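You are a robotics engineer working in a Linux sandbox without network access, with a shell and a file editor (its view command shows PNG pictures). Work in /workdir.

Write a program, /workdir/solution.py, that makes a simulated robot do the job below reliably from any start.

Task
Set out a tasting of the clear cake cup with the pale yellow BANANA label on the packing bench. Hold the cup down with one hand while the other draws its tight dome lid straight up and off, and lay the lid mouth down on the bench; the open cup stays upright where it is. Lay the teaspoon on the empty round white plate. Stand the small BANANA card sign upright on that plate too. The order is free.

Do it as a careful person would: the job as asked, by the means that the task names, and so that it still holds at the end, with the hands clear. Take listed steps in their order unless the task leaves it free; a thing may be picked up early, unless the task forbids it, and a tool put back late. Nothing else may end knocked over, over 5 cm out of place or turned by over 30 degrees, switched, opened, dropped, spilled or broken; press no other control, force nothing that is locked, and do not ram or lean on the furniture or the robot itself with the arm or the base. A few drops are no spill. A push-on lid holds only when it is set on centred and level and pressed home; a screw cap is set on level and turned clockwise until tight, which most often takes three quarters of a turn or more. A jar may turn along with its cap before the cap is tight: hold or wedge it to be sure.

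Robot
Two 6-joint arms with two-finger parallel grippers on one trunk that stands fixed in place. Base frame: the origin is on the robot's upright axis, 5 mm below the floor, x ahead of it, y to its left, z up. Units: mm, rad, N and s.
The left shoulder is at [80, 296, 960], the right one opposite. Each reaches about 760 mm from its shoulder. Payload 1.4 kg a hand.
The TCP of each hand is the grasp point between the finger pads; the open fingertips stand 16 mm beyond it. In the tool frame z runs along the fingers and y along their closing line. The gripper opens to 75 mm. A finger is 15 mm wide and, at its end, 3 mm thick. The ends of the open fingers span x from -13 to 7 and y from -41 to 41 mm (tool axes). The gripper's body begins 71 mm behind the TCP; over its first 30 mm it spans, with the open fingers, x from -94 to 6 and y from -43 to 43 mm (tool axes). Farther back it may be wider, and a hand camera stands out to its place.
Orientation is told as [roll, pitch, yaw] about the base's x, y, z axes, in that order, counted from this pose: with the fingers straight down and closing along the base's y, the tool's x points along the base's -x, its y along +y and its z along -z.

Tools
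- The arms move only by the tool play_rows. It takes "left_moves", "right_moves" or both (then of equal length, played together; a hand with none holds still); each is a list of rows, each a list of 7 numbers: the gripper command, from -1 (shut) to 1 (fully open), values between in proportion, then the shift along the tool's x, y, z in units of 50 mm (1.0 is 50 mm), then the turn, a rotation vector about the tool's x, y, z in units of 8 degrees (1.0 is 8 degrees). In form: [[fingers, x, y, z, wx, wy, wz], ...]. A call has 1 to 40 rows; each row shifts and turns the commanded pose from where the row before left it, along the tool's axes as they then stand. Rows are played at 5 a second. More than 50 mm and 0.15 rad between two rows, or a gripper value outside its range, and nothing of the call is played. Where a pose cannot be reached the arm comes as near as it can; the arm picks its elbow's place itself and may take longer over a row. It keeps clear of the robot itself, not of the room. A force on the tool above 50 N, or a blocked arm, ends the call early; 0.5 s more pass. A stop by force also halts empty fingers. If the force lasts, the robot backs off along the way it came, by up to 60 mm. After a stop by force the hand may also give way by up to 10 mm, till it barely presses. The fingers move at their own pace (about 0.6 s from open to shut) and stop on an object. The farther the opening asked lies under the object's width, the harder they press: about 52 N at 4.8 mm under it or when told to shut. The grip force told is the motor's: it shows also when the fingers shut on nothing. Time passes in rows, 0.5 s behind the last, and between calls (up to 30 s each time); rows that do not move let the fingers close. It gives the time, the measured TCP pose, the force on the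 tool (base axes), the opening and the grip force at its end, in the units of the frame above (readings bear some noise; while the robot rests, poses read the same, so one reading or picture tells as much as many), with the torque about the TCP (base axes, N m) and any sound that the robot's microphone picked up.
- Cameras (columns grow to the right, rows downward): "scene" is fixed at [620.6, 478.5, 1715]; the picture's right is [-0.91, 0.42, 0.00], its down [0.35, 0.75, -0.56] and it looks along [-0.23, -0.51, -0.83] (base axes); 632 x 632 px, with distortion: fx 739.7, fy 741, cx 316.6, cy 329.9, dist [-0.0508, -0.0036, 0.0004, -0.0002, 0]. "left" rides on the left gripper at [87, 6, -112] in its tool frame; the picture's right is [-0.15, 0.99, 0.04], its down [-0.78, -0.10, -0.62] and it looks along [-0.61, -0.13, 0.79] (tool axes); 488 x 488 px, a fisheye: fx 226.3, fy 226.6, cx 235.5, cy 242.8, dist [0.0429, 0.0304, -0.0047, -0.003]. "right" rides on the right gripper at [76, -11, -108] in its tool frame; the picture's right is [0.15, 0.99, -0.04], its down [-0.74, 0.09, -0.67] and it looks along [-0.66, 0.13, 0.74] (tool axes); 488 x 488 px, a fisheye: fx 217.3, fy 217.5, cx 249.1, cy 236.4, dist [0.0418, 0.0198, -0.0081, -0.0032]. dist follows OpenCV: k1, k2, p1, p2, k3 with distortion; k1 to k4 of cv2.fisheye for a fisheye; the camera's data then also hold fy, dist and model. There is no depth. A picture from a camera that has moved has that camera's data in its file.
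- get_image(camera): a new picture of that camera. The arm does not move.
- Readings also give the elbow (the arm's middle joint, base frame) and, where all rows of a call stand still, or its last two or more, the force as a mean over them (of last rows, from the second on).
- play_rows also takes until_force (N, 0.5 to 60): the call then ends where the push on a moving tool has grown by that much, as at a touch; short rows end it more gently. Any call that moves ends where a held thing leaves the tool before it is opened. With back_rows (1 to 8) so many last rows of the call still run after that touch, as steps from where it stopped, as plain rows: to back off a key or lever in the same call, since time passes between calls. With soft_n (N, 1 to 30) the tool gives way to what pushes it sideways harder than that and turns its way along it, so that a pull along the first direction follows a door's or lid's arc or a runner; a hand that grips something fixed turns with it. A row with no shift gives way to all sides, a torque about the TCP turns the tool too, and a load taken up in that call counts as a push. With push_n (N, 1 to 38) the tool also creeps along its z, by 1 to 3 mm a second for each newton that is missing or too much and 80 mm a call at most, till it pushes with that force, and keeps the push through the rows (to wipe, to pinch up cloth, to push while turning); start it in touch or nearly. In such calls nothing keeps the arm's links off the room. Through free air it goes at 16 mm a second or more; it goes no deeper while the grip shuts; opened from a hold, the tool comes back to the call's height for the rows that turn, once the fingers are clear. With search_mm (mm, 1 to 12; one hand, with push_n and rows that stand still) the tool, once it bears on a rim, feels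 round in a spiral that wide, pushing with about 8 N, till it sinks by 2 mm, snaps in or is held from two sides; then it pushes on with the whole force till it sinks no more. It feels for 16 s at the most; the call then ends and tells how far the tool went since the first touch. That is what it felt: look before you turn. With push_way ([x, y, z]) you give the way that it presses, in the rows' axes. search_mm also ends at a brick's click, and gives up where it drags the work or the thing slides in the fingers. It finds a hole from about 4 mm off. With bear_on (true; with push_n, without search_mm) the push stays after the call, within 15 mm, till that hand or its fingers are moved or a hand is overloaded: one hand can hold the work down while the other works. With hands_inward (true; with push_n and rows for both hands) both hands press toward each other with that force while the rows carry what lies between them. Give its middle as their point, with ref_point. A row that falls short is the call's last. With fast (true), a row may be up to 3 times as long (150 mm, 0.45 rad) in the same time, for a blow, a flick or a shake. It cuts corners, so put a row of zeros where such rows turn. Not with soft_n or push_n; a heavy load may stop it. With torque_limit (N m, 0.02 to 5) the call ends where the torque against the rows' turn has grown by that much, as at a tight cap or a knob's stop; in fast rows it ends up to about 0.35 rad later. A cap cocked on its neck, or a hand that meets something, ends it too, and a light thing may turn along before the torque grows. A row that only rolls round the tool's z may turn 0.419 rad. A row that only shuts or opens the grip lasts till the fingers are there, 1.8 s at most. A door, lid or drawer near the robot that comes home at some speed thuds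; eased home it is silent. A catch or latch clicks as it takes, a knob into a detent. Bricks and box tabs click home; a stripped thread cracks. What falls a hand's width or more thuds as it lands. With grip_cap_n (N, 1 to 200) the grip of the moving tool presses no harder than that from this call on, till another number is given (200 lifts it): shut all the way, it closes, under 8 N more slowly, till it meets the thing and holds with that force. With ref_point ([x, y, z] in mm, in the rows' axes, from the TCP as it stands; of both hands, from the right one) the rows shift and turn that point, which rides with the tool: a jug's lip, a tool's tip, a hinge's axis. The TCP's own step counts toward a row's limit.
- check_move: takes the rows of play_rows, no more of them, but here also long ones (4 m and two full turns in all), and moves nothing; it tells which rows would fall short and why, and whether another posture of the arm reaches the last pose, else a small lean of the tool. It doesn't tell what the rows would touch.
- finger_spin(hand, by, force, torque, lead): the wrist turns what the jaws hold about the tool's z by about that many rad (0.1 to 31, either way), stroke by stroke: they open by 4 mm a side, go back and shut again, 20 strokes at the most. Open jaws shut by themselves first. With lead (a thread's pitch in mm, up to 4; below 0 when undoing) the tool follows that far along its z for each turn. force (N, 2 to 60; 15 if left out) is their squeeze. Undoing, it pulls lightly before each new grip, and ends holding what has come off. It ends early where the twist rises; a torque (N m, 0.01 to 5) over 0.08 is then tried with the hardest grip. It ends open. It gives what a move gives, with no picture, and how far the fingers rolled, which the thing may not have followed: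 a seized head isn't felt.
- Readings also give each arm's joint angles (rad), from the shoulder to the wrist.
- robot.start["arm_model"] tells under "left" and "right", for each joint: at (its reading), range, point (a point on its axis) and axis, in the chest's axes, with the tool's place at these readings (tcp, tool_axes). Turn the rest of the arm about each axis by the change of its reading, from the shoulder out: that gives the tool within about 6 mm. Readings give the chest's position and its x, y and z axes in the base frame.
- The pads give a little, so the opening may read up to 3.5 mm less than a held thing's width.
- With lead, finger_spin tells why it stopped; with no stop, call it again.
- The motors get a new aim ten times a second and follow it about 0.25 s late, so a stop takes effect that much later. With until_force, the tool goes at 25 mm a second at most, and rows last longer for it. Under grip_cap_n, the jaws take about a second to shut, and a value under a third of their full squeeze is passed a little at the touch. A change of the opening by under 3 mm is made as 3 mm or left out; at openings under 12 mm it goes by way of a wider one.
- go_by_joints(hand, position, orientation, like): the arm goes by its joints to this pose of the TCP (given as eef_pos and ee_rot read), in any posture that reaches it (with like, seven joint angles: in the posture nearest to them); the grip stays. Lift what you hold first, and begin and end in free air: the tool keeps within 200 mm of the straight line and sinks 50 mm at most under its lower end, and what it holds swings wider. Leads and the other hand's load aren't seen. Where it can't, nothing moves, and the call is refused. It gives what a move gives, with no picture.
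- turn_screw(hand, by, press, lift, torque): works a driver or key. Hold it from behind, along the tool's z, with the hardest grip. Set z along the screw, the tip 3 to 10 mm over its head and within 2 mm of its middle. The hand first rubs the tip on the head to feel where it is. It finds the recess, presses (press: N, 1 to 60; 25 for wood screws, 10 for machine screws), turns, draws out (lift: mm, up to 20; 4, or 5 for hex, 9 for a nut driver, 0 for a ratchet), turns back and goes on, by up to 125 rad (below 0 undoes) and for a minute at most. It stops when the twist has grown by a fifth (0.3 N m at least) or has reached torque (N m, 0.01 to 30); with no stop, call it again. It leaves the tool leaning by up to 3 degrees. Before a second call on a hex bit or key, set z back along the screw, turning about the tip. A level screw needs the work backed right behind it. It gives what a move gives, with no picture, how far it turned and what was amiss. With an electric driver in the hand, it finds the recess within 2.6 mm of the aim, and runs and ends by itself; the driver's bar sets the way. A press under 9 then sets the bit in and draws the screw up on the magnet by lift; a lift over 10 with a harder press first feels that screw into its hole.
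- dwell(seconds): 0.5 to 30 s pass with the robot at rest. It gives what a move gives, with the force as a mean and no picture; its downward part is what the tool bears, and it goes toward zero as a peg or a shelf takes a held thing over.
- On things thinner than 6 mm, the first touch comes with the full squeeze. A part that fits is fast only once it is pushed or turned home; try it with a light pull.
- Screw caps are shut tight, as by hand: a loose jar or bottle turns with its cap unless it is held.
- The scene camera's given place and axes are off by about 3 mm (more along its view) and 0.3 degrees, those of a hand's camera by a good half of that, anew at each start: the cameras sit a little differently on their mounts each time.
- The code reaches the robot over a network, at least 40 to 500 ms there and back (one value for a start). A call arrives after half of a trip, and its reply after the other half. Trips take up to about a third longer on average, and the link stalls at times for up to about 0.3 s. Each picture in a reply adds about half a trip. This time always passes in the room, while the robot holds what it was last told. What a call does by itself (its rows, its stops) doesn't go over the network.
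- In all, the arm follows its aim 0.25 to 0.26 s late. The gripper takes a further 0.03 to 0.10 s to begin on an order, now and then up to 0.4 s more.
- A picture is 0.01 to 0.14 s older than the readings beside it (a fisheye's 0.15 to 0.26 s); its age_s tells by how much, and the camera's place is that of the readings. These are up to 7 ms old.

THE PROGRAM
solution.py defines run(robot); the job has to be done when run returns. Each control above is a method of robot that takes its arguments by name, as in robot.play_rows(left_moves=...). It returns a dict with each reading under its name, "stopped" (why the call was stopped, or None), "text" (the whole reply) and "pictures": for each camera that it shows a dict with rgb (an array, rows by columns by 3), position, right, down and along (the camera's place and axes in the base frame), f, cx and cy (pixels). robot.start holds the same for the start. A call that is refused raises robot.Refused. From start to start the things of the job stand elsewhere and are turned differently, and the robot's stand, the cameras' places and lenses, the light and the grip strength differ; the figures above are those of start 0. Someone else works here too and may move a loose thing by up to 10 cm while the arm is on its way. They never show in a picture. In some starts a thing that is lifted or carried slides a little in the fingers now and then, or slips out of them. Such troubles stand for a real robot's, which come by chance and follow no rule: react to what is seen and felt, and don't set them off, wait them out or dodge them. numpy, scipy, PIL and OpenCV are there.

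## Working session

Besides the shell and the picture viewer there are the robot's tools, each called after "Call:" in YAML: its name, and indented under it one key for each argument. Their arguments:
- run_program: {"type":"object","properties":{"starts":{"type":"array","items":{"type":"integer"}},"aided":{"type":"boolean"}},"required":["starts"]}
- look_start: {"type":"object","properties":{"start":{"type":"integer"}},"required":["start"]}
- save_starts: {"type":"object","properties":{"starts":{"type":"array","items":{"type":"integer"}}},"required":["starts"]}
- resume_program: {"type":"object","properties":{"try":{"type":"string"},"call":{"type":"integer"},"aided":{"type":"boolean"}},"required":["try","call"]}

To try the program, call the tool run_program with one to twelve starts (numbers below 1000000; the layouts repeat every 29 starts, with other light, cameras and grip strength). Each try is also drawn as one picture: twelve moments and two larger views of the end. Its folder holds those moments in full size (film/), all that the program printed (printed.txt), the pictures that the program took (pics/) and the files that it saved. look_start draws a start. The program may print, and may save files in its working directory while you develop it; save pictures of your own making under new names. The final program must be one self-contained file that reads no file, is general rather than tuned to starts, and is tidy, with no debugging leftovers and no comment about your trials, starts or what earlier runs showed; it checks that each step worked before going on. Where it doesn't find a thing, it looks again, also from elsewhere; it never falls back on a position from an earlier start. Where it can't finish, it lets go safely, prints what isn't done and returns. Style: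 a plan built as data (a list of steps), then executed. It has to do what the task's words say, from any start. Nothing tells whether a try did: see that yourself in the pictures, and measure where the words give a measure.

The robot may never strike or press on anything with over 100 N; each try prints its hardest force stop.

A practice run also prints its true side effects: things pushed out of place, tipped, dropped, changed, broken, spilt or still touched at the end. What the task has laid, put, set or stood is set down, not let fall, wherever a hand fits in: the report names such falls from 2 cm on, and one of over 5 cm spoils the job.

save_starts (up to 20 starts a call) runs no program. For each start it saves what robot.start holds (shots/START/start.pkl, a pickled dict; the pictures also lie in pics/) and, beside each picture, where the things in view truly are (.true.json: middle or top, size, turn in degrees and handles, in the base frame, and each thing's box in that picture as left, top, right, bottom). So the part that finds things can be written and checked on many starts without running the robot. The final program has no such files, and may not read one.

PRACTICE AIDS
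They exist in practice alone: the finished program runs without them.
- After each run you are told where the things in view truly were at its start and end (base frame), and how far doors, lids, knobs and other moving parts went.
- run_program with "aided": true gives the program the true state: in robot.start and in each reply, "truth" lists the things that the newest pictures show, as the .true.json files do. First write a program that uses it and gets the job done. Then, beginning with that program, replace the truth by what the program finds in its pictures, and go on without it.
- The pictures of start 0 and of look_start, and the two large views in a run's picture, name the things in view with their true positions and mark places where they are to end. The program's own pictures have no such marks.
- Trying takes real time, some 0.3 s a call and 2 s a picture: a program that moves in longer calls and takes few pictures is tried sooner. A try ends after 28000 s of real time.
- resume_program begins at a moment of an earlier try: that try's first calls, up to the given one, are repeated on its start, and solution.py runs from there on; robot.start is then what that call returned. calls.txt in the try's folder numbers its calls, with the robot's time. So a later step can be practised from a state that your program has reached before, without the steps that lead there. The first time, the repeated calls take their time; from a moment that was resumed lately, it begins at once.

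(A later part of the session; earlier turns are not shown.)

Call:
run_program:
  starts: [130,133,139,141,142,143,144,145,146,155]
  aided: true

```text
start 130: the program ran to its end; ended at 338 s after 201 calls; force stops 0; side effects: none; picture: runs/057_start130/film.png
truly, at the start (base frame, mm): banana cake cup middle [626.0, 349.0, 931.0], turned -108.0 degrees; teaspoon middle [573.0, 223.0, 910.0], turned -176.0 degrees; side plate middle [591.0, 19.0, 913.0], turned 95.0 degrees; banana sign middle [554.0, -268.0, 928.0], turned -118.0 degrees; right bench cupboard door middle [492.0, -317.0, 513.0], turned to 0.0 degrees (shut 0.0, open 108.0); spare silk sunflower middle [812.0, -222.0, 954.0], turned 89.0 degrees; bud pot middle [809.0, -222.0, 929.0], turned 90.0 degrees; small banana cake middle [626.0, 349.0, 937.0], turned -80.0 degrees; carrot cake cup middle [774.0, -501.0, 931.0], turned -39.0 degrees; banana dome lid middle [626.0, 349.0, 978.0], turned -108.0 degrees; small carrot cake middle [774.0, -501.0, 937.0], turned -112.0 degrees; carrot dome lid middle [774.0, -501.0, 978.0], turned -39.0 degrees
truly, at the end (base frame, mm): banana cake cup middle [617.0, 323.0, 931.0], turned -108.0 degrees; teaspoon middle [592.0, 53.0, 918.0], turned -178.0 degrees; side plate middle [592.0, 20.0, 913.0], turned 95.0 degrees; banana sign middle [615.0, 16.0, 936.0], turned -170.0 degrees; small banana cake middle [616.0, 322.0, 937.0], turned -80.0 degrees; banana dome lid middle [589.0, 477.0, 921.0], turned -99.0 degrees
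truly, parts that move: right bench cupboard door turns from 0 (shut) to 108 (open) degrees: 0 at the start, 0 to 0 on the way, 0 at the end; microwave power dial turns from 0 (shut) to 180 (open) degrees: 180 at the start, 180 to 180 on the way, 180 at the end; microwave timer dial turns from 0 (shut) to 300 (open) degrees: 0 at the start, 0 to 0 on the way, 0 at the end; microwave door turns from 0 (shut) to 100 (open) degrees: 0 at the start, 0 to 0 on the way, 0 at the end; left bench cupboard door turns from 0 (shut) to 108 (open) degrees: 0 at the start, 0 to 0 on the way, 0 at the end; microwave turntable turns from 0 (shut) to 90 (open) degrees: 0 at the start, 0 to 0 on the way, 0 at the end

start 133: the program ran to its end; ended at 368 s after 235 calls; force stops 0; side effects: none; picture: runs/057_start133/film.png
truly, at the start (base frame, mm): banana cake cup middle [495.0, 225.0, 931.0], turned -92.0 degrees; teaspoon middle [493.0, 90.0, 910.0], turned 16.0 degrees; side plate middle [490.0, -83.0, 913.0], turned 6.0 degrees; banana sign middle [516.0, -277.0, 927.0], turned 9.0 degrees; banana dome lid middle [495.0, 225.0, 978.0], turned -92.0 degrees; small banana cake middle [495.0, 225.0, 937.0], turned -64.0 degrees; right bench cupboard door middle [434.0, -402.0, 513.0], turned to 0.0 degrees (shut 0.0, open 108.0); spare silk sunflower middle [740.0, -270.0, 954.0], turned 96.0 degrees; bud pot middle [738.0, -270.0, 929.0], turned 96.0 degrees
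truly, at the end (base frame, mm): banana cake cup middle [495.0, 218.0, 931.0], turned -88.0 degrees; teaspoon middle [482.0, -46.0, 919.0], turned 6.0 degrees; side plate middle [491.0, -82.0, 913.0], turned 5.0 degrees; banana sign middle [497.0, -107.0, 933.0], turned 14.0 degrees; small banana cake middle [494.0, 218.0, 937.0], turned -60.0 degrees; banana dome lid middle [573.0, 91.0, 922.0], turned -85.0 degrees; spare silk sunflower middle [740.0, -270.0, 954.0], turned 96.0 degrees; microwave door middle [755.0, 326.0, 1044.0], turned to 0.0 degrees (shut 0.0, open 100.0); carrot dome lid middle [700.0, -528.0, 978.0], turned -111.0 degrees; bud pot middle [738.0, -270.0, 929.0], turned 96.0 degrees; small carrot cake middle [700.0, -528.0, 937.0], turned 176.0 degrees; carrot cake cup middle [700.0, -528.0, 931.0], turned -111.0 degrees; cream jug middle [700.0, -105.0, 953.0], turned -148.0 degrees; microwave power dial middle [753.0, 95.0, 1098.0], turned to 180.0 degrees (shut 0.0, open 180.0)
truly, parts that move: right bench cupboard door turns from 0 (shut) to 108 (open) degrees: 0 at the start, 0 to 0 on the way, 0 at the end; microwave door turns from 0 (shut) to 100 (open) degrees: 0 at the start, 0 to 0 on the way, 0 at the end; microwave power dial turns from 0 (shut) to 180 (open) degrees: 180 at the start, 180 to 180 on the way, 180 at the end; microwave timer dial turns from 0 (shut) to 300 (open) degrees: 0 at the start, 0 to 0 on the way, 0 at the end; left bench cupboard door turns from 0 (shut) to 108 (open) degrees: 0 at the start, 0 to 0 on the way, 0 at the end; microwave turntable turns from 0 (shut) to 90 (open) degrees: 0 at the start, 0 to 0 on the way, 0 at the end; stand mixer beater turns from 0 (shut) to 180 (open) degrees: 0 at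 the start, 0 to 0 on the way, 0 at the end

start 139: the program ran to its end; ended at 266 s after 164 calls; force stops 0; side effects: none; picture: runs/057_start139/film.png
truly, at the start (base frame, mm): banana cake cup middle [510.0, 287.0, 927.0], turned -90.0 degrees; teaspoon middle [513.0, 144.0, 906.0], turned 143.0 degrees; side plate middle [492.0, -77.0, 909.0], turned 121.0 degrees; banana sign middle [523.0, -272.0, 924.0], turned 163.0 degrees; small banana cake middle [510.0, 287.0, 933.0], turned -62.0 degrees; banana dome lid middle [510.0, 287.0, 974.0], turned -90.0 degrees; glass of glaze middle [642.0, 93.0, 941.0], turned 146.0 degrees; left bench cupboard door middle [390.0, 172.0, 509.0], turned to 0.0 degrees (shut 0.0, open 108.0); right bench cupboard door middle [447.0, -391.0, 509.0], turned to 0.0 degrees (shut 0.0, open 108.0); spare silk sunflower middle [754.0, -262.0, 950.0], turned 96.0 degrees; bud pot middle [752.0, -263.0, 925.0], turned 96.0 degrees
truly, at the end (base frame, mm): banana cake cup middle [510.0, 285.0, 927.0], turned -92.0 degrees; teaspoon middle [495.0, -42.0, 914.0], turned -179.0 degrees; side plate middle [492.0, -76.0, 909.0], turned 121.0 degrees; banana sign middle [497.0, -88.0, 930.0], turned -168.0 degrees; small banana cake middle [510.0, 285.0, 933.0], turned -64.0 degrees; banana dome lid middle [459.0, 143.0, 917.0], turned -152.0 degrees; microwave door middle [775.0, 334.0, 1040.0], turned to 0.0 degrees (shut 0.0, open 100.0); glass of glaze middle [642.0, 93.0, 941.0], turned 146.0 degrees; spare silk sunflower middle [754.0, -262.0, 950.0], turned 96.0 degrees; bud pot middle [752.0, -263.0, 925.0], turned 96.0 degrees
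truly, parts that move: left bench cupboard door turns from 0 (shut) to 108 (open) degrees: 0 at the start, 0 to 0 on the way, 0 at the end; right bench cupboard door turns from 0 (shut) to 108 (open) degrees: 0 at the start, 0 to 0 on the way, 0 at the end; microwave door turns from 0 (shut) to 100 (open) degrees: 0 at the start, 0 to 0 on the way, 0 at the end; microwave power dial turns from 0 (shut) to 180 (open) degrees: 180 at the start, 180 to 180 on the way, 180 at the end; microwave timer dial turns from 0 (shut) to 300 (open) degrees: 0 at the start, 0 to 0 on the way, 0 at the end; microwave turntable turns from 0 (shut) to 90 (open) degrees: 0 at the start, 0 to 0 on the way, 0 at the end

start 141: the program ran to its end; ended at 306 s after 213 calls; force stops 0; side effects: none; picture: runs/057_start141/film.png
truly, at the start (base frame, mm): banana cake cup middle [655.0, 243.0, 931.0], turned -87.0 degrees; teaspoon middle [633.0, 58.0, 911.0], turned -144.0 degrees; side plate middle [578.0, -101.0, 913.0], turned 174.0 degrees; banana sign middle [549.0, -284.0, 929.0], turned -5.0 degrees; small banana cake middle [655.0, 243.0, 938.0], turned -59.0 degrees; banana dome lid middle [655.0, 243.0, 978.0], turned -87.0 degrees; right bench cupboard door middle [477.0, -391.0, 514.0], turned to 0.0 degrees (shut 0.0, open 108.0); spare silk sunflower middle [805.0, -331.0, 954.0], turned 83.0 degrees; bud pot middle [802.0, -331.0, 929.0], turned 83.0 degrees; cream jug middle [776.0, -168.0, 953.0], turned 119.0 degrees; left bench cupboard door middle [543.0, 172.0, 514.0], turned to 0.0 degrees (shut 0.0, open 108.0)
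truly, at the end (base frame, mm): banana cake cup middle [660.0, 244.0, 931.0], turned -88.0 degrees; teaspoon middle [581.0, -135.0, 919.0], turned -178.0 degrees; side plate middle [578.0, -101.0, 913.0], turned 174.0 degrees; banana sign middle [589.0, -87.0, 935.0], turned 3.0 degrees; small banana cake middle [660.0, 243.0, 938.0], turned -59.0 degrees; banana dome lid middle [690.0, 87.0, 922.0], turned -54.0 degrees; spare silk sunflower middle [805.0, -331.0, 954.0], turned 83.0 degrees
truly, parts that move: right bench cupboard door turns from 0 (shut) to 108 (open) degrees: 0 at the start, 0 to 0 on the way, 0 at the end; left bench cupboard door turns from 0 (shut) to 108 (open) degrees: 0 at the start, 0 to 0 on the way, 0 at the end; microwave timer dial turns from 0 (shut) to 300 (open) degrees: 0 at the start, 0 to 0 on the way, 0 at the end; microwave power dial turns from 0 (shut) to 180 (open) degrees: 180 at the start, 180 to 180 on the way, 180 at the end; microwave door turns from 0 (shut) to 100 (open) degrees: 0 at the start, 0 to 0 on the way, 0 at the end; microwave turntable turns from 0 (shut) to 90 (open) degrees: 0 at the start, 0 to 0 on the way, 0 at the end

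start 142: the program ran to its end; ended at 346 s after 213 calls; force stops 0; side effects: none; picture: runs/057_start142/film.png
truly, at the start (base frame, mm): banana cake cup middle [541.0, 259.0, 931.0], turned -74.0 degrees; teaspoon middle [560.0, 127.0, 910.0], turned -140.0 degrees; side plate middle [530.0, -89.0, 913.0], turned -169.0 degrees; banana sign middle [508.0, -244.0, 927.0], turned 120.0 degrees; small banana cake middle [541.0, 259.0, 937.0], turned -46.0 degrees; banana dome lid middle [541.0, 259.0, 978.0], turned -74.0 degrees; left bench cupboard door middle [428.0, 202.0, 513.0], turned to 0.0 degrees (shut 0.0, open 108.0); right bench cupboard door middle [452.0, -364.0, 513.0], turned to 0.0 degrees (shut 0.0, open 108.0); carrot cake cup middle [711.0, -430.0, 931.0], turned -82.0 degrees; small carrot cake middle [711.0, -430.0, 937.0], turned -155.0 degrees; carrot dome lid middle [711.0, -430.0, 978.0], turned -82.0 degrees
truly, at the end (base frame, mm): banana cake cup middle [547.0, 246.0, 931.0], turned -77.0 degrees; teaspoon middle [535.0, -70.0, 916.0], turned 162.0 degrees; side plate middle [533.0, -88.0, 913.0], turned -170.0 degrees; banana sign middle [531.0, -108.0, 934.0], turned 167.0 degrees; small banana cake middle [547.0, 247.0, 937.0], turned -49.0 degrees; banana dome lid middle [466.0, 113.0, 921.0], turned -107.0 degrees; carrot dome lid middle [711.0, -430.0, 978.0], turned -82.0 degrees; small carrot cake middle [711.0, -430.0, 937.0], turned -155.0 degrees; carrot cake cup middle [711.0, -430.0, 931.0], turned -82.0 degrees; spare silk sunflower middle [766.0, -253.0, 954.0], turned 92.0 degrees; cream jug middle [696.0, -86.0, 953.0], turned 127.0 degrees; bud pot middle [764.0, -254.0, 929.0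], turned 92.0 degrees; microwave door middle [822.0, 341.0, 1044.0], turned to 0.0 degrees (shut 0.0, open 100.0)
truly, parts that move: left bench cupboard door turns from 0 (shut) to 108 (open) degrees: 0 at the start, 0 to 0 on the way, 0 at the end; right bench cupboard door turns from 0 (shut) to 108 (open) degrees: 0 at the start, 0 to 0 on the way, 0 at the end; microwave power dial turns from 0 (shut) to 180 (open) degrees: 180 at the start, 180 to 180 on the way, 180 at the end; microwave timer dial turns from 0 (shut) to 300 (open) degrees: 0 at the start, 0 to 0 on the way, 0 at the end; microwave door turns from 0 (shut) to 100 (open) degrees: 0 at the start, 0 to 0 on the way, 0 at the end; microwave turntable turns from 0 (shut) to 90 (open) degrees: 0 at the start, 0 to 0 on the way, 0 at the end; stand mixer beater turns from 0 (shut) to 180 (open) degrees: 0 at the start, 0 to 0 on the way, 0 at the end

start 143: the program ran to its end; ended at 288 s after 191 calls; force stops 0; side effects: none; picture: runs/057_start143/film.png
truly, at the start (base frame, mm): banana cake cup middle [523.0, 143.0, 932.0], turned -94.0 degrees; teaspoon middle [477.0, -24.0, 911.0], turned 163.0 degrees; side plate middle [504.0, -177.0, 914.0], turned 85.0 degrees; banana sign middle [521.0, -389.0, 929.0], turned 35.0 degrees; small banana cake middle [523.0, 143.0, 938.0], turned -66.0 degrees; banana dome lid middle [523.0, 143.0, 978.0], turned -94.0 degrees; bud pot middle [692.0, -395.0, 930.0], turned 86.0 degrees; spare silk sunflower middle [694.0, -395.0, 955.0], turned 86.0 degrees; right bench cupboard door middle [370.0, -471.0, 514.0], turned to 0.0 degrees (shut 0.0, open 108.0); cream jug middle [712.0, -200.0, 954.0], turned -139.0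 degrees; left bench cupboard door middle [408.0, 94.0, 514.0], turned to 0.0 degrees (shut 0.0, open 108.0)
truly, at the end (base frame, mm): banana cake cup middle [516.0, 133.0, 932.0], turned -96.0 degrees; teaspoon middle [506.0, -212.0, 919.0], turned 178.0 degrees; side plate middle [504.0, -177.0, 914.0], turned 85.0 degrees; banana sign middle [515.0, -172.0, 935.0], turned -8.0 degrees; small banana cake middle [516.0, 133.0, 938.0], turned -66.0 degrees; spare silk sunflower middle [694.0, -395.0, 955.0], turned 86.0 degrees; bud pot middle [692.0, -395.0, 930.0], turned 86.0 degrees; cream jug middle [712.0, -200.0, 954.0], turned -139.0 degrees; banana dome lid middle [573.0, 4.0, 922.0], turned -89.0 degrees
truly, parts that move: right bench cupboard door turns from 0 (shut) to 108 (open) degrees: 0 at the start, 0 to 0 on the way, 0 at the end; left bench cupboard door turns from 0 (shut) to 108 (open) degrees: 0 at the start, 0 to 0 on the way, 0 at the end; microwave door turns from 0 (shut) to 100 (open) degrees: 0 at the start, 0 to 0 on the way, 0 at the end; microwave power dial turns from 0 (shut) to 180 (open) degrees: 180 at the start, 180 to 180 on the way, 180 at the end; microwave timer dial turns from 0 (shut) to 300 (open) degrees: 0 at the start, 0 to 0 on the way, 0 at the end; microwave turntable turns from 0 (shut) to 90 (open) degrees: 0 at the start, 0 to 0 on the way, 0 at the end; stand mixer beater turns from 0 (shut) to 180 (open) degrees: 0 at the start, 0 to 0 on the way, 0 at the end; cake turntable turns from 0 (shut) to 360 (open) degrees: 0 at the start, 0 to 0 on the way, 0 at the end

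start 144: the program ran to its end; ended at 307 s after 148 calls; force stops 0; side effects: none; picture: runs/057_start144/film.png
truly, at the start (base frame, mm): banana cake cup middle [577.0, 120.0, 919.0], turned -113.0 degrees; teaspoon middle [559.0, -34.0, 898.0], turned -20.0 degrees; side plate middle [510.0, -245.0, 901.0], turned 11.0 degrees; banana sign middle [449.0, -462.0, 915.0], turned 12.0 degrees; small banana cake middle [577.0, 120.0, 925.0], turned -85.0 degrees; banana dome lid middle [577.0, 120.0, 966.0], turned -113.0 degrees; glass of glaze middle [693.0, -86.0, 933.0], turned 68.0 degrees; right bench cupboard door middle [407.0, -506.0, 501.0], turned to 0.0 degrees (shut 0.0, open 108.0); spare silk sunflower middle [734.0, -442.0, 942.0], turned 84.0 degrees; bud pot middle [731.0, -442.0, 917.0], turned 84.0 degrees
truly, at the end (base frame, mm): banana cake cup middle [577.0, 120.0, 919.0], turned -113.0 degrees; teaspoon middle [507.0, -211.0, 906.0], turned 1.0 degrees; side plate middle [510.0, -245.0, 901.0], turned 11.0 degrees; banana sign middle [449.0, -462.0, 915.0], turned 12.0 degrees; banana dome lid middle [577.0, 120.0, 966.0], turned -113.0 degrees; small banana cake middle [577.0, 120.0, 925.0], turned -85.0 degrees; glass of glaze middle [693.0, -86.0, 933.0], turned 68.0 degrees; microwave door middle [876.0, 137.0, 1032.0], turned to 0.0 degrees (shut 0.0, open 100.0); microwave timer dial middle [824.0, -88.0, 988.0], turned to 0.0 degrees (shut 0.0, open 300.0); microwave power dial middle [824.0, -88.0, 1085.0], turned to 180.0 degrees (shut 0.0, open 180.0)
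truly, parts that move: right bench cupboard door turns from 0 (shut) to 108 (open) degrees: 0 at the start, 0 to 0 on the way, 0 at the end; microwave door turns from 0 (shut) to 100 (open) degrees: 0 at the start, 0 to 0 on the way, 0 at the end; microwave power dial turns from 0 (shut) to 180 (open) degrees: 180 at the start, 180 to 180 on the way, 180 at the end; microwave timer dial turns from 0 (shut) to 300 (open) degrees: 0 at the start, 0 to 0 on the way, 0 at the end; left bench cupboard door turns from 0 (shut) to 108 (open) degrees: 0 at the start, 0 to 0 on the way, 0 at the end; stand mixer beater turns from 0 (shut) to 180 (open) degrees: 0 at the start, 0 to 0 on the way, 0 at the end

start 145: the program ran to its end; ended at 297 s after 178 calls; force stops 0; side effects: none; picture: runs/057_start145/film.png
truly, at the start (base frame, mm): banana cake cup middle [512.0, 226.0, 933.0], turned -97.0 degrees; teaspoon middle [501.0, 105.0, 912.0], turned 168.0 degrees; side plate middle [521.0, -50.0, 915.0], turned 94.0 degrees; banana sign middle [604.0, -238.0, 929.0], turned 22.0 degrees; small banana cake middle [512.0, 226.0, 939.0], turned -69.0 degrees; banana dome lid middle [512.0, 226.0, 979.0], turned -97.0 degrees; left bench cupboard door middle [390.0, 166.0, 515.0], turned to 0.0 degrees (shut 0.0, open 108.0); right bench cupboard door middle [436.0, -398.0, 515.0], turned to 0.0 degrees (shut 0.0, open 108.0); spare silk sunflower middle [746.0, -275.0, 955.0], turned 95.0 degrees; bud pot middle [743.0, -276.0, 931.0], turned 95.0 degrees
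truly, at the end (base frame, mm): banana cake cup middle [515.0, 221.0, 933.0], turned -95.0 degrees; teaspoon middle [519.0, -18.0, 919.0], turned -175.0 degrees; side plate middle [521.0, -50.0, 915.0], turned 94.0 degrees; banana sign middle [535.0, -66.0, 935.0], turned 19.0 degrees; banana dome lid middle [498.0, -346.0, 923.0], turned 167.0 degrees; small banana cake middle [515.0, 221.0, 939.0], turned -67.0 degrees; spare silk sunflower middle [746.0, -275.0, 955.0], turned 95.0 degrees; microwave door middle [778.0, 320.0, 1046.0], turned to 0.0 degrees (shut 0.0, open 100.0); bud pot middle [743.0, -276.0, 931.0], turned 95.0 degrees
truly, parts that move: left bench cupboard door turns from 0 (shut) to 108 (open) degrees: 0 at the start, 0 to 0 on the way, 0 at the end; right bench cupboard door turns from 0 (shut) to 108 (open) degrees: 0 at the start, 0 to 0 on the way, 0 at the end; microwave door turns from 0 (shut) to 100 (open) degrees: 0 at the start, 0 to 0 on the way, 0 at the end; microwave power dial turns from 0 (shut) to 180 (open) degrees: 180 at the start, 180 to 180 on the way, 180 at the end; microwave timer dial turns from 0 (shut) to 300 (open) degrees: 0 at the start, 0 to 0 on the way, 0 at the end; microwave turntable turns from 0 (shut) to 90 (open) degrees: 0 at the start, 0 to 0 on the way, 0 at the end

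start 146: the program ran to its end; ended at 412 s after 245 calls; force stops 0; side effects: none; picture: runs/057_start146/film.png
truly, at the start (base frame, mm): banana cake cup middle [551.0, 293.0, 933.0], turned -76.0 degrees; teaspoon middle [458.0, 120.0, 912.0], turned 176.0 degrees; side plate middle [537.0, -34.0, 915.0], turned 12.0 degrees; banana sign middle [515.0, -254.0, 929.0], turned -121.0 degrees; small banana cake middle [551.0, 293.0, 939.0], turned -48.0 degrees; banana dome lid middle [551.0, 293.0, 979.0], turned -76.0 degrees; left bench cupboard door middle [419.0, 227.0, 515.0], turned to 0.0 degrees (shut 0.0, open 108.0); right bench cupboard door middle [472.0, -337.0, 515.0], turned to 0.0 degrees (shut 0.0, open 108.0); glass of glaze middle [696.0, 115.0, 947.0], turned 135.0 degrees
truly, at the end (base frame, mm): banana cake cup middle [554.0, 291.0, 933.0], turned -77.0 degrees; teaspoon middle [542.0, -3.0, 919.0], turned 173.0 degrees; side plate middle [537.0, -34.0, 915.0], turned 12.0 degrees; banana sign middle [548.0, -44.0, 935.0], turned 178.0 degrees; small banana cake middle [554.0, 290.0, 939.0], turned -48.0 degrees; banana dome lid middle [660.0, 497.0, 923.0], turned -53.0 degrees; glass of glaze middle [696.0, 115.0, 947.0], turned 135.0 degrees; microwave door middle [804.0, 386.0, 1046.0], turned to 0.0 degrees (shut 0.0, open 100.0); spare silk sunflower middle [780.0, -210.0, 955.0], turned 95.0 degrees
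truly, parts that move: left bench cupboard door turns from 0 (shut) to 108 (open) degrees: 0 at the start, 0 to 0 on the way, 0 at the end; right bench cupboard door turns from 0 (shut) to 108 (open) degrees: 0 at the start, 0 to 0 on the way, 0 at the end; microwave door turns from 0 (shut) to 100 (open) degrees: 0 at the start, 0 to 0 on the way, 0 at the end; microwave power dial turns from 0 (shut) to 180 (open) degrees: 180 at the start, 180 to 180 on the way, 180 at the end; microwave timer dial turns from 0 (shut) to 300 (open) degrees: 0 at the start, 0 to 0 on the way, 0 at the end; microwave turntable turns from 0 (shut) to 90 (open) degrees: 0 at the start, 0 to 0 on the way, 0 at the end

start 155: the program ran to its end; ended at 331 s after 182 calls; force stops 0; side effects: none; picture: runs/057_start155/film.png
truly, at the start (base frame, mm): banana cake cup middle [530.0, 148.0, 929.0], turned -81.0 degrees; teaspoon middle [442.0, 79.0, 908.0], turned 84.0 degrees; side plate middle [515.0, -150.0, 911.0], turned -45.0 degrees; banana sign middle [538.0, -318.0, 926.0], turned -108.0 degrees; small banana cake middle [530.0, 148.0, 935.0], turned -53.0 degrees; banana dome lid middle [530.0, 148.0, 976.0], turned -81.0 degrees; cream jug middle [700.0, -248.0, 951.0], turned 178.0 degrees; right bench cupboard door middle [433.0, -496.0, 511.0], turned to 0.0 degrees (shut 0.0, open 108.0)
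truly, at the end (base frame, mm): banana cake cup middle [528.0, 146.0, 929.0], turned -83.0 degrees; teaspoon middle [475.0, -117.0, 921.0], turned 9.0 degrees; side plate middle [515.0, -150.0, 911.0], turned -45.0 degrees; banana sign middle [525.0, -170.0, 932.0], turned 179.0 degrees; small banana cake middle [528.0, 146.0, 935.0], turned -54.0 degrees; banana dome lid middle [577.0, -459.0, 919.0], turned -139.0 degrees; cream jug middle [700.0, -248.0, 951.0], turned 178.0 degrees; spare silk sunflower middle [749.0, -389.0, 952.0], turned 92.0 degrees; bud pot middle [746.0, -389.0, 927.0], turned 92.0 degrees; carrot dome lid middle [681.0, -618.0, 976.0], turned -85.0 degrees
truly, parts that move: right bench cupboard door turns from 0 (shut) to 108 (open) degrees: 0 at the start, 0 to 0 on the way, 0 at the end; microwave door turns from 0 (shut) to 100 (open) degrees: 0 at the start, 0 to 0 on the way, 0 at the end; microwave power dial turns from 0 (shut) to 180 (open) degrees: 180 at the start, 180 to 180 on the way, 180 at the end; microwave timer dial turns from 0 (shut) to 300 (open) degrees: 0 at the start, 0 to 0 on the way, 0 at the end; left bench cupboard door turns from 0 (shut) to 108 (open) degrees: 0 at the start, 0 to 0 on the way, 0 at the end; stand mixer head turns from 0 (shut) to 50 (open) degrees: -0 at the start, -0 to -0 on the way, -0 at the end; stand mixer beater turns from 0 (shut) to 180 (open) degrees: 0 at the start, 0 to 0 on the way, 0 at the end
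```

```bash
cd /workdir && python3 dev/r.py
```

```text
130[14]: T11 spoon l c37 d55; rel w5.2 t3; O82 r c78 s23 t3 (-18,-15); L10.0 P7.0/0 w 0.0 54.2 pop 122; (-9,-26); T157 sign r c31 d50; rel w2.3 t3; ?sign0.14; END (-9,-26) 0,0,13,7,0
133[17]: T11 spoon r c25 d55; >> the teaspoon is not where it was.; T27 spoon l c21 d55; >> the teaspoon is not where it was.; ?spoon0.07; T55 spoon r c25 d55; rel w5.4 t15; O115 l c10 s0 t-0 (0,0); L3.0 P4.5/0 w 68.0 54.3 pop 165; (0,-7); T195 sign r c31 d61; rel w2.4 t4; END (0,-7) 0,0,18,0,0
139[23]: T11 spoon l c26 d55; rel w5.8 t8; O60 l c6 s0 t0 (0,0); L3.0 P4.0/0 w 73.9 55.4 pop 94; (0,-2); T123 sign r c5 d65; rel w2.4 t2; S164{sign -13,27 y0}; END (0,-2) 0,0,13,0,0
141[25]: T11 spoon r c284 d42; rel w4.6 t44; T48 spoon r c11 d60; rel w6.4 t5; O103 r c57 s0 t0 (0,0); L9.5 P6.5/0 w 0.0 54.5 pop 142; (5,1); T168 sign r c23 d48; rel w2.3 t4; END (5,1) 0,0,15,0,0
142[26]: T11 spoon l c54 d50; !39 None; rel w0.0 t13; O65 l c6 s0 t0 (0,0); !109 None; L6.8 P7.5/1 w 62.7 54.1 pop 119; (6,-13); T147 sign r c14 d65; >> the fingers missed the sign.; T168 sign r c14 d59; rel w2.4 t2; END (6,-13) 0,0,13,0,0
143[27]: T11 spoon r c30 d65; rel w6.1 t25; O63 l c7 s0 t-0 (0,0); L3.0 P5.0/0 w 69.6 54.2 pop 108; (-7,-10); T137 sign r c13 d57; >> the sign is not where it was.; T152 sign r c18 d52; rel w2.2 t0; END (-7,-10) 0,0,18,0,0
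144[28]: S11{cup 36,-26 y-2}; S11{spoon 34,-45 y-3}; T11 spoon r c21 d55; >> the teaspoon is not where it was.; ?cup0.25; S26{cup 31,-23 y-1}; S26{spoon 34,-44 y-2}; T26 spoon r c21 d55; >> the teaspoon is not where it was.; S45{cup 30,-4 y0}; T45 spoon r c26 d55; rel w5.6 t2; S92{cup 31,-25 y-1}; >> the banana cake cup is not where it was.; S107{cup 38,-27 y-2}; >> the banana cake cup is not where it was.; S122{cup 42,-25 y62}; >> the banana cake cup is not where it was.; ?cup0.11; S145{cup -44,34 y-175}; >> the banana cake cup is not where it was.; ENOUGH
145[0]: T11 spoon l c36 d55; rel w6.3 t2; O60 l c0 s0 t0 (0,0); L3.0 P6.0/0 w 73.3 54.5 pop 100; (3,-5); T131 sign r c32 d57; rel w2.3 t3; END (3,-5) 0,0,13,0,0
146[1]: ?spoon0.21; T20 spoon l c19 d55; rel w5.9 t12; O74 r c53 s0 t-0 (0,0); L16.0 P13.0/0 w 0.0 54.8 pop 130; (3,-2); T159 sign r c24 d59; rel w2.3 t2; ?spoon0.21; S197{lid -12,20}; T197 sign r c29 d57; rel w2.3 t2; S245{lid -12,21}; END (3,-2) 0,0,13,0,0
155[10]: T11 spoon r c48 d55; !38 None; >> a move was stopped: stopped in row 2 (right hand): the he; rel w3.4 t9; O54 l c0 s0 t0 (0,0); L3.0 P6.5/0 w 73.6 54.2 pop 103; (-2,-2); T134 sign r c40 d65; rel w2.3 t1; ?sign0.23; END (-2,-2) 0,0,9,0,0
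```

```bash
cd /workdir && ls && cat dev/mk.sh && grep survey runs/057_start144/dbg.txt | head -20; cat runs/057_start144/printed.txt | head -30; wc -l src/*
```

```text
__pycache__
dev
pics
runs
shots
solution.py
src
start0
#!/bin/bash
# usage: mk.sh [experiment.py]
cd /workdir
if [ -n "$1" ]; then cat src/[0-9]*.py dev/dbg.py dev/$1 > solution.py; else cat src/[0-9]*.py > solution.py; fi
python3 -m py_compile solution.py && wc -l solution.py
survey 11 plate 0,2 z-2; cup 36,-26 y-2; spoon 34,-45 y-3; sign -7,7 y-2
survey 26 plate 0,2 z-2; cup 31,-23 y-1; spoon 34,-44 y-2; sign -8,6 y-1
survey 45 plate 0,2 z-2; cup 30,-4 y0; spoon 18,-2 y-5; sign 3,-1 y0
survey 92 plate 0,2 z-2; cup 31,-25 y-1; spoon -1,2 y-2; sign -8,7 y-2
survey 107 plate 0,2 z-2; cup 38,-27 y-2; spoon -1,2 y-1; sign -7,7 y-1
survey 122 plate 0,2 z-2; cup 42,-25 y62; spoon 0,4 y-4; sign 3,-1 y0
survey 145 plate 0,2 z-2; spoon -1,1 y-2; sign 3,-1 y0; cup -44,34 y-175
   12 src/00_head.py
  203 src/10_geometry.py
   96 src/20_camera.py
  116 src/30_fit.py
  176 src/35_shapes.py
   78 src/40_find.py
  167 src/50_arms.py
   68 src/60_bench.py
  133 src/65_survey.py
  122 src/70_transfer.py
   82 src/75_handle.py
  101 src/80_lid.py
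  190 src/85_open.py
   59 src/90_plan.py
 1603 total
```

```bash
cd /workdir && cat src/60_bench* src/65_survey*
```

```text
# ---------------------------------------------------------------- what is known of the bench

MAP_CORNER, MAP_SHAPE, CELL = np.array([200.0, -750.0]), (110, 225), 6.0
USUAL_LEVEL, CLUTTER_HEIGHT = 900.0, 110.0


def map_cells(points):
    cells = np.clip(((points[..., :2] - MAP_CORNER) / CELL).round(), 0, np.array(MAP_SHAPE) - 1).astype(np.int32)
    return cells[..., 0], cells[..., 1]


def footprint(points):
    hull = cv2.convexHull(np.stack(map_cells(points)[::-1], -1))
    return cv2.fillConvexPoly(np.zeros(MAP_SHAPE, np.float32), hull, 1)


class Bench:
    """The height of the top, the poses of the things of the job, and maps of what is bare and what is cluttered."""

    def __init__(self):
        self.level = USUAL_LEVEL
        self.poses = {}
        self.certain = set()
        self.lid_is_off = False
        self.cup_home = None
        self.bare = np.zeros(MAP_SHAPE, np.float32)
        self.cluttered = np.zeros(MAP_SHAPE, np.float32)

    @property
    def places(self):
        x, y = np.indices(MAP_SHAPE) * CELL + MAP_CORNER[:, None, None]
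        return vector(x, y, self.level)

    def places_in_reach(self):
        places = self.places
        nearest = np.min([norm(places - shoulder) for shoulder in SHOULDER.values()], 0)
        return places[(nearest < 720) & (places[..., 0] > 280)]

    def over_plate(self, points):
        return norm((points - self.poses[PLATE].p)[..., :2]) < PLATE_RADIUS

    def solids(self, ignored=()):
        return [pose.place(thing.solid) for thing, pose in self.poses.items() if thing not in ignored]

    def skyline(self, margin, ignored=()):
        """A function that tells the height of whatever stands within `margin` of points, over the top."""
        heights = CLUTTER_HEIGHT * self.cluttered
        for solid in self.solids(ignored):
            heights = np.maximum(heights, footprint(solid) * (solid[:, 2].max() - self.level))
        heights = cv2.dilate(heights, disc(margin / CELL))
        return lambda points: heights[map_cells(points)]

    def high_road(self, points):
        return self.level + CLUTTER_HEIGHT

    def low_road(self, points):
        return self.level + 40 + self.skyline(25)(points)

    def crowding(self, points, ignored=()):
        """A cost for each set of points that grows as they come near other things."""
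        cost = 0
        for margin, weight in ((0, 80), (12, 40), (24, 15), (36, 5)):
            heights = self.skyline(margin, ignored)(points)
            depth = np.where(heights > 0, self.level + heights + margin / 2 - points[..., 2], 0)
            cost = cost + weight * ramp(depth.max(-1), 0, 10)
        return cost


# ---------------------------------------------------------------- surveying the bench

SURE, LIKELY, CHANCE = 0.3, 0.15, 0.08
# For the left and the right hand: where they wait out of the scene camera's way, and from where they look.
PARKED = {'left': Pose((380, 330, 1130), pointing(-20, 57)), 'right': Pose((380, -330, 1130), pointing(20, 57))}
LOOKOUTS = [(Pose((465, 170, 1075), pointing(-15, 64)), Pose((445, -270, 1075), pointing(15, 64))),
            (Pose((520, 290, 1090), pointing(-35, 68)), Pose((500, -170, 1090), pointing(-15, 68))),
            (Pose((430, 90, 1060), pointing(10, 60)), Pose((480, -400, 1060), pointing(45, 64)))]


def look_around(body, bench, lookouts):
    for arm in body.arms:
        arm.opening = FULL_OPENING
        arm.travel(PARKED[arm.side], bench.high_road)
    views = [body.view('scene')]
    for arm, pose in zip(body.arms, lookouts):
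        arm.travel(pose, bench.high_road)
        views.append(arm.view())
        arm.travel(PARKED[arm.side], bench.high_road)
    return views


def line_up(views, bench):
    """Finds the plate, and at first the top's height; turns the hands' views so that they agree on them."""
    plates = {view: seen for view in views for seen in search(view, PLATE, bench.places_in_reach())[:1]
              if seen.quality > PLATE.least_quality}
    if not plates:
        raise Setback('the plate is not to be seen')
    best = max(plates, key=lambda view: plates[view].quality - 0.25 * view.fisheye)
    if PLATE not in bench.poses:
        bench.level = plates[best].pose.p[2]
    middle = best.grounded(plates[best].pose, bench.level).p
    bench.poses[PLATE] = upright(middle)
    for view, (pose, _) in plates.items():
        eye, normal = view.camera.p, pose.R[:, 2] if view.fisheye else UP
        swing, _ = Rotation.align_vectors([unit(middle - eye), UP], [unit(pose.p - eye), normal])
        view.camera = Pose(middle + swing.apply(eye - pose.p), swing.as_matrix() @ view.camera.R)


def stage(view, bench, on_plate):
    """A view confined to the top or to the plate, with the known things on it masked, and the places there."""
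    places = bench.places_in_reach()
    places = places[bench.over_plate(places) == on_plate]
    view = view.without(bench.solids([PLATE] if on_plate else []))
    places = places[view.shows(places)]
    abreast = np.abs(places[:, 0] - bench.poses[PLATE].p[0] + 15) < 40
    return confined(view, places[abreast | on_plate]), places


def chart(views, bench):
    """Maps the bare top, and as clutter whatever else lies behind its front edge, bar the things of the job."""
    known = sum(cv2.dilate(footprint(solid), disc(5)) for solid in bench.solids())
    bare, seen, shaded = np.zeros((3, *MAP_SHAPE), bool)
    for view in views:
        in_sight = view.without(bench.solids()).shows(bench.places, 0)
        bare |= in_sight & (view.at(stage(view, bench, False)[0].bare, bench.places) > 0)
        seen |= in_sight
        shaded |= view.shows(bench.places, 0) & ~in_sight
    bench.bare = np.where(seen, bare, bench.bare)
    others = np.maximum.accumulate(bench.bare) * (bench.bare + known + (shaded & ~seen) == 0)
    bench.cluttered = cv2.morphologyEx(others, cv2.MORPH_OPEN, disc(4))


def resting_level(bench, thing, places):
    return bench.level + PLATE_FLOOR * bench.over_plate(places) - LID_MOUTH * (thing is LID)


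def confirm(views, bench, thing, pose):
    """The sum of what all views bear out of a thing at about this pose, and its pose in the best of them."""
    found, level = [Sighting(pose, 0.0)], resting_level(bench, thing, pose.p)
    for view in views:
        if view.shows(pose.place(thing.solid.mean(0)), 0):
            seen = examine(view, thing, pose, 7)
            found.append(Sighting(view.grounded(seen.pose, level), max(seen.quality - CHANCE, 0)))
    return Sighting(max(found, key=lambda seen: seen.quality).pose, sum(seen.quality for seen in found))


def lead(found):
    """The best sighting's pose, and how far it is ahead of those that disagree with it."""
    best = max(found, key=lambda seen: seen.quality, default=Sighting(None, 0))
    if best.quality < LIKELY:
        return None, 0
    rivals = [seen.quality for seen in found if max(seen.pose.gap(best.pose)) > 25]
    return best.pose, best.quality - 0.8 * max(rivals, default=0)


def sightings(views, bench, thing):
    """Where a thing shows: where it was last, or else anywhere on the top or the plate in the three newest views."""
    last = bench.poses.pop(thing, None)
    stages = {on_plate: [stage(view, bench, on_plate) for view in views] for on_plate in (False, True)}

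    def both_ways(pose):
        staged = [view for view, _ in stages[bench.over_plate(pose.p)]]
        return [confirm(staged, bench, thing, pose @ upright((0, 0, 0), yaw)) for yaw in (0, 180)[:1 + (thing is SIGN)]]

    found = both_ways(last) if last else []
    found[:1] = [seen._replace(quality=1.3 * seen.quality + 0.05) for seen in found[:1]]
    if lead(found)[1] < SURE:
        for view, places in stages[False][:3] + stages[True][:3]:
            places[:, 2] = resting_level(bench, thing, places)
            for seen in search(view, thing, places)[:3]:
                pose = view.grounded(seen.pose, resting_level(bench, thing, seen.pose.p))
                if seen.quality > CHANCE and all(max(pose.gap(other.pose)) > 6 for other in found):
                    found += both_ways(pose)
    return found


def locate(views, bench, thing):
    """A lid that no hand has laid down most likely still lies on the cup, so it counts only if it shows well."""
    expected = thing is not LID or LID in bench.poses
    pose, certainty = lead(sightings(views, bench, thing))
    if certainty >= SURE:
        bench.certain.add(thing)
    if pose and (expected or thing in bench.certain):
        bench.poses[thing] = turned_to_label(views, pose) if thing is CUP else pose


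def survey(body, bench, wanted, first=0):
    """Brings what is known of the bench up to date, from further lookouts till one of the wanted things shows well."""
    views, bench.certain = [], set()
    for lookouts in LOOKOUTS[first:] + LOOKOUTS[:first]:
        with suppress(Setback):
            newest = look_around(body, bench, lookouts)
            line_up(newest, bench)
            views = newest + [view for view in views if view.fisheye]
            for thing in (*((OPEN_CUP, LID) if bench.lid_is_off else (CUP,)), SPOON, SIGN):
                if thing not in bench.certain:
                    locate(views, bench, thing)
            chart(views, bench)
        if bench.certain & wanted:
            return
```

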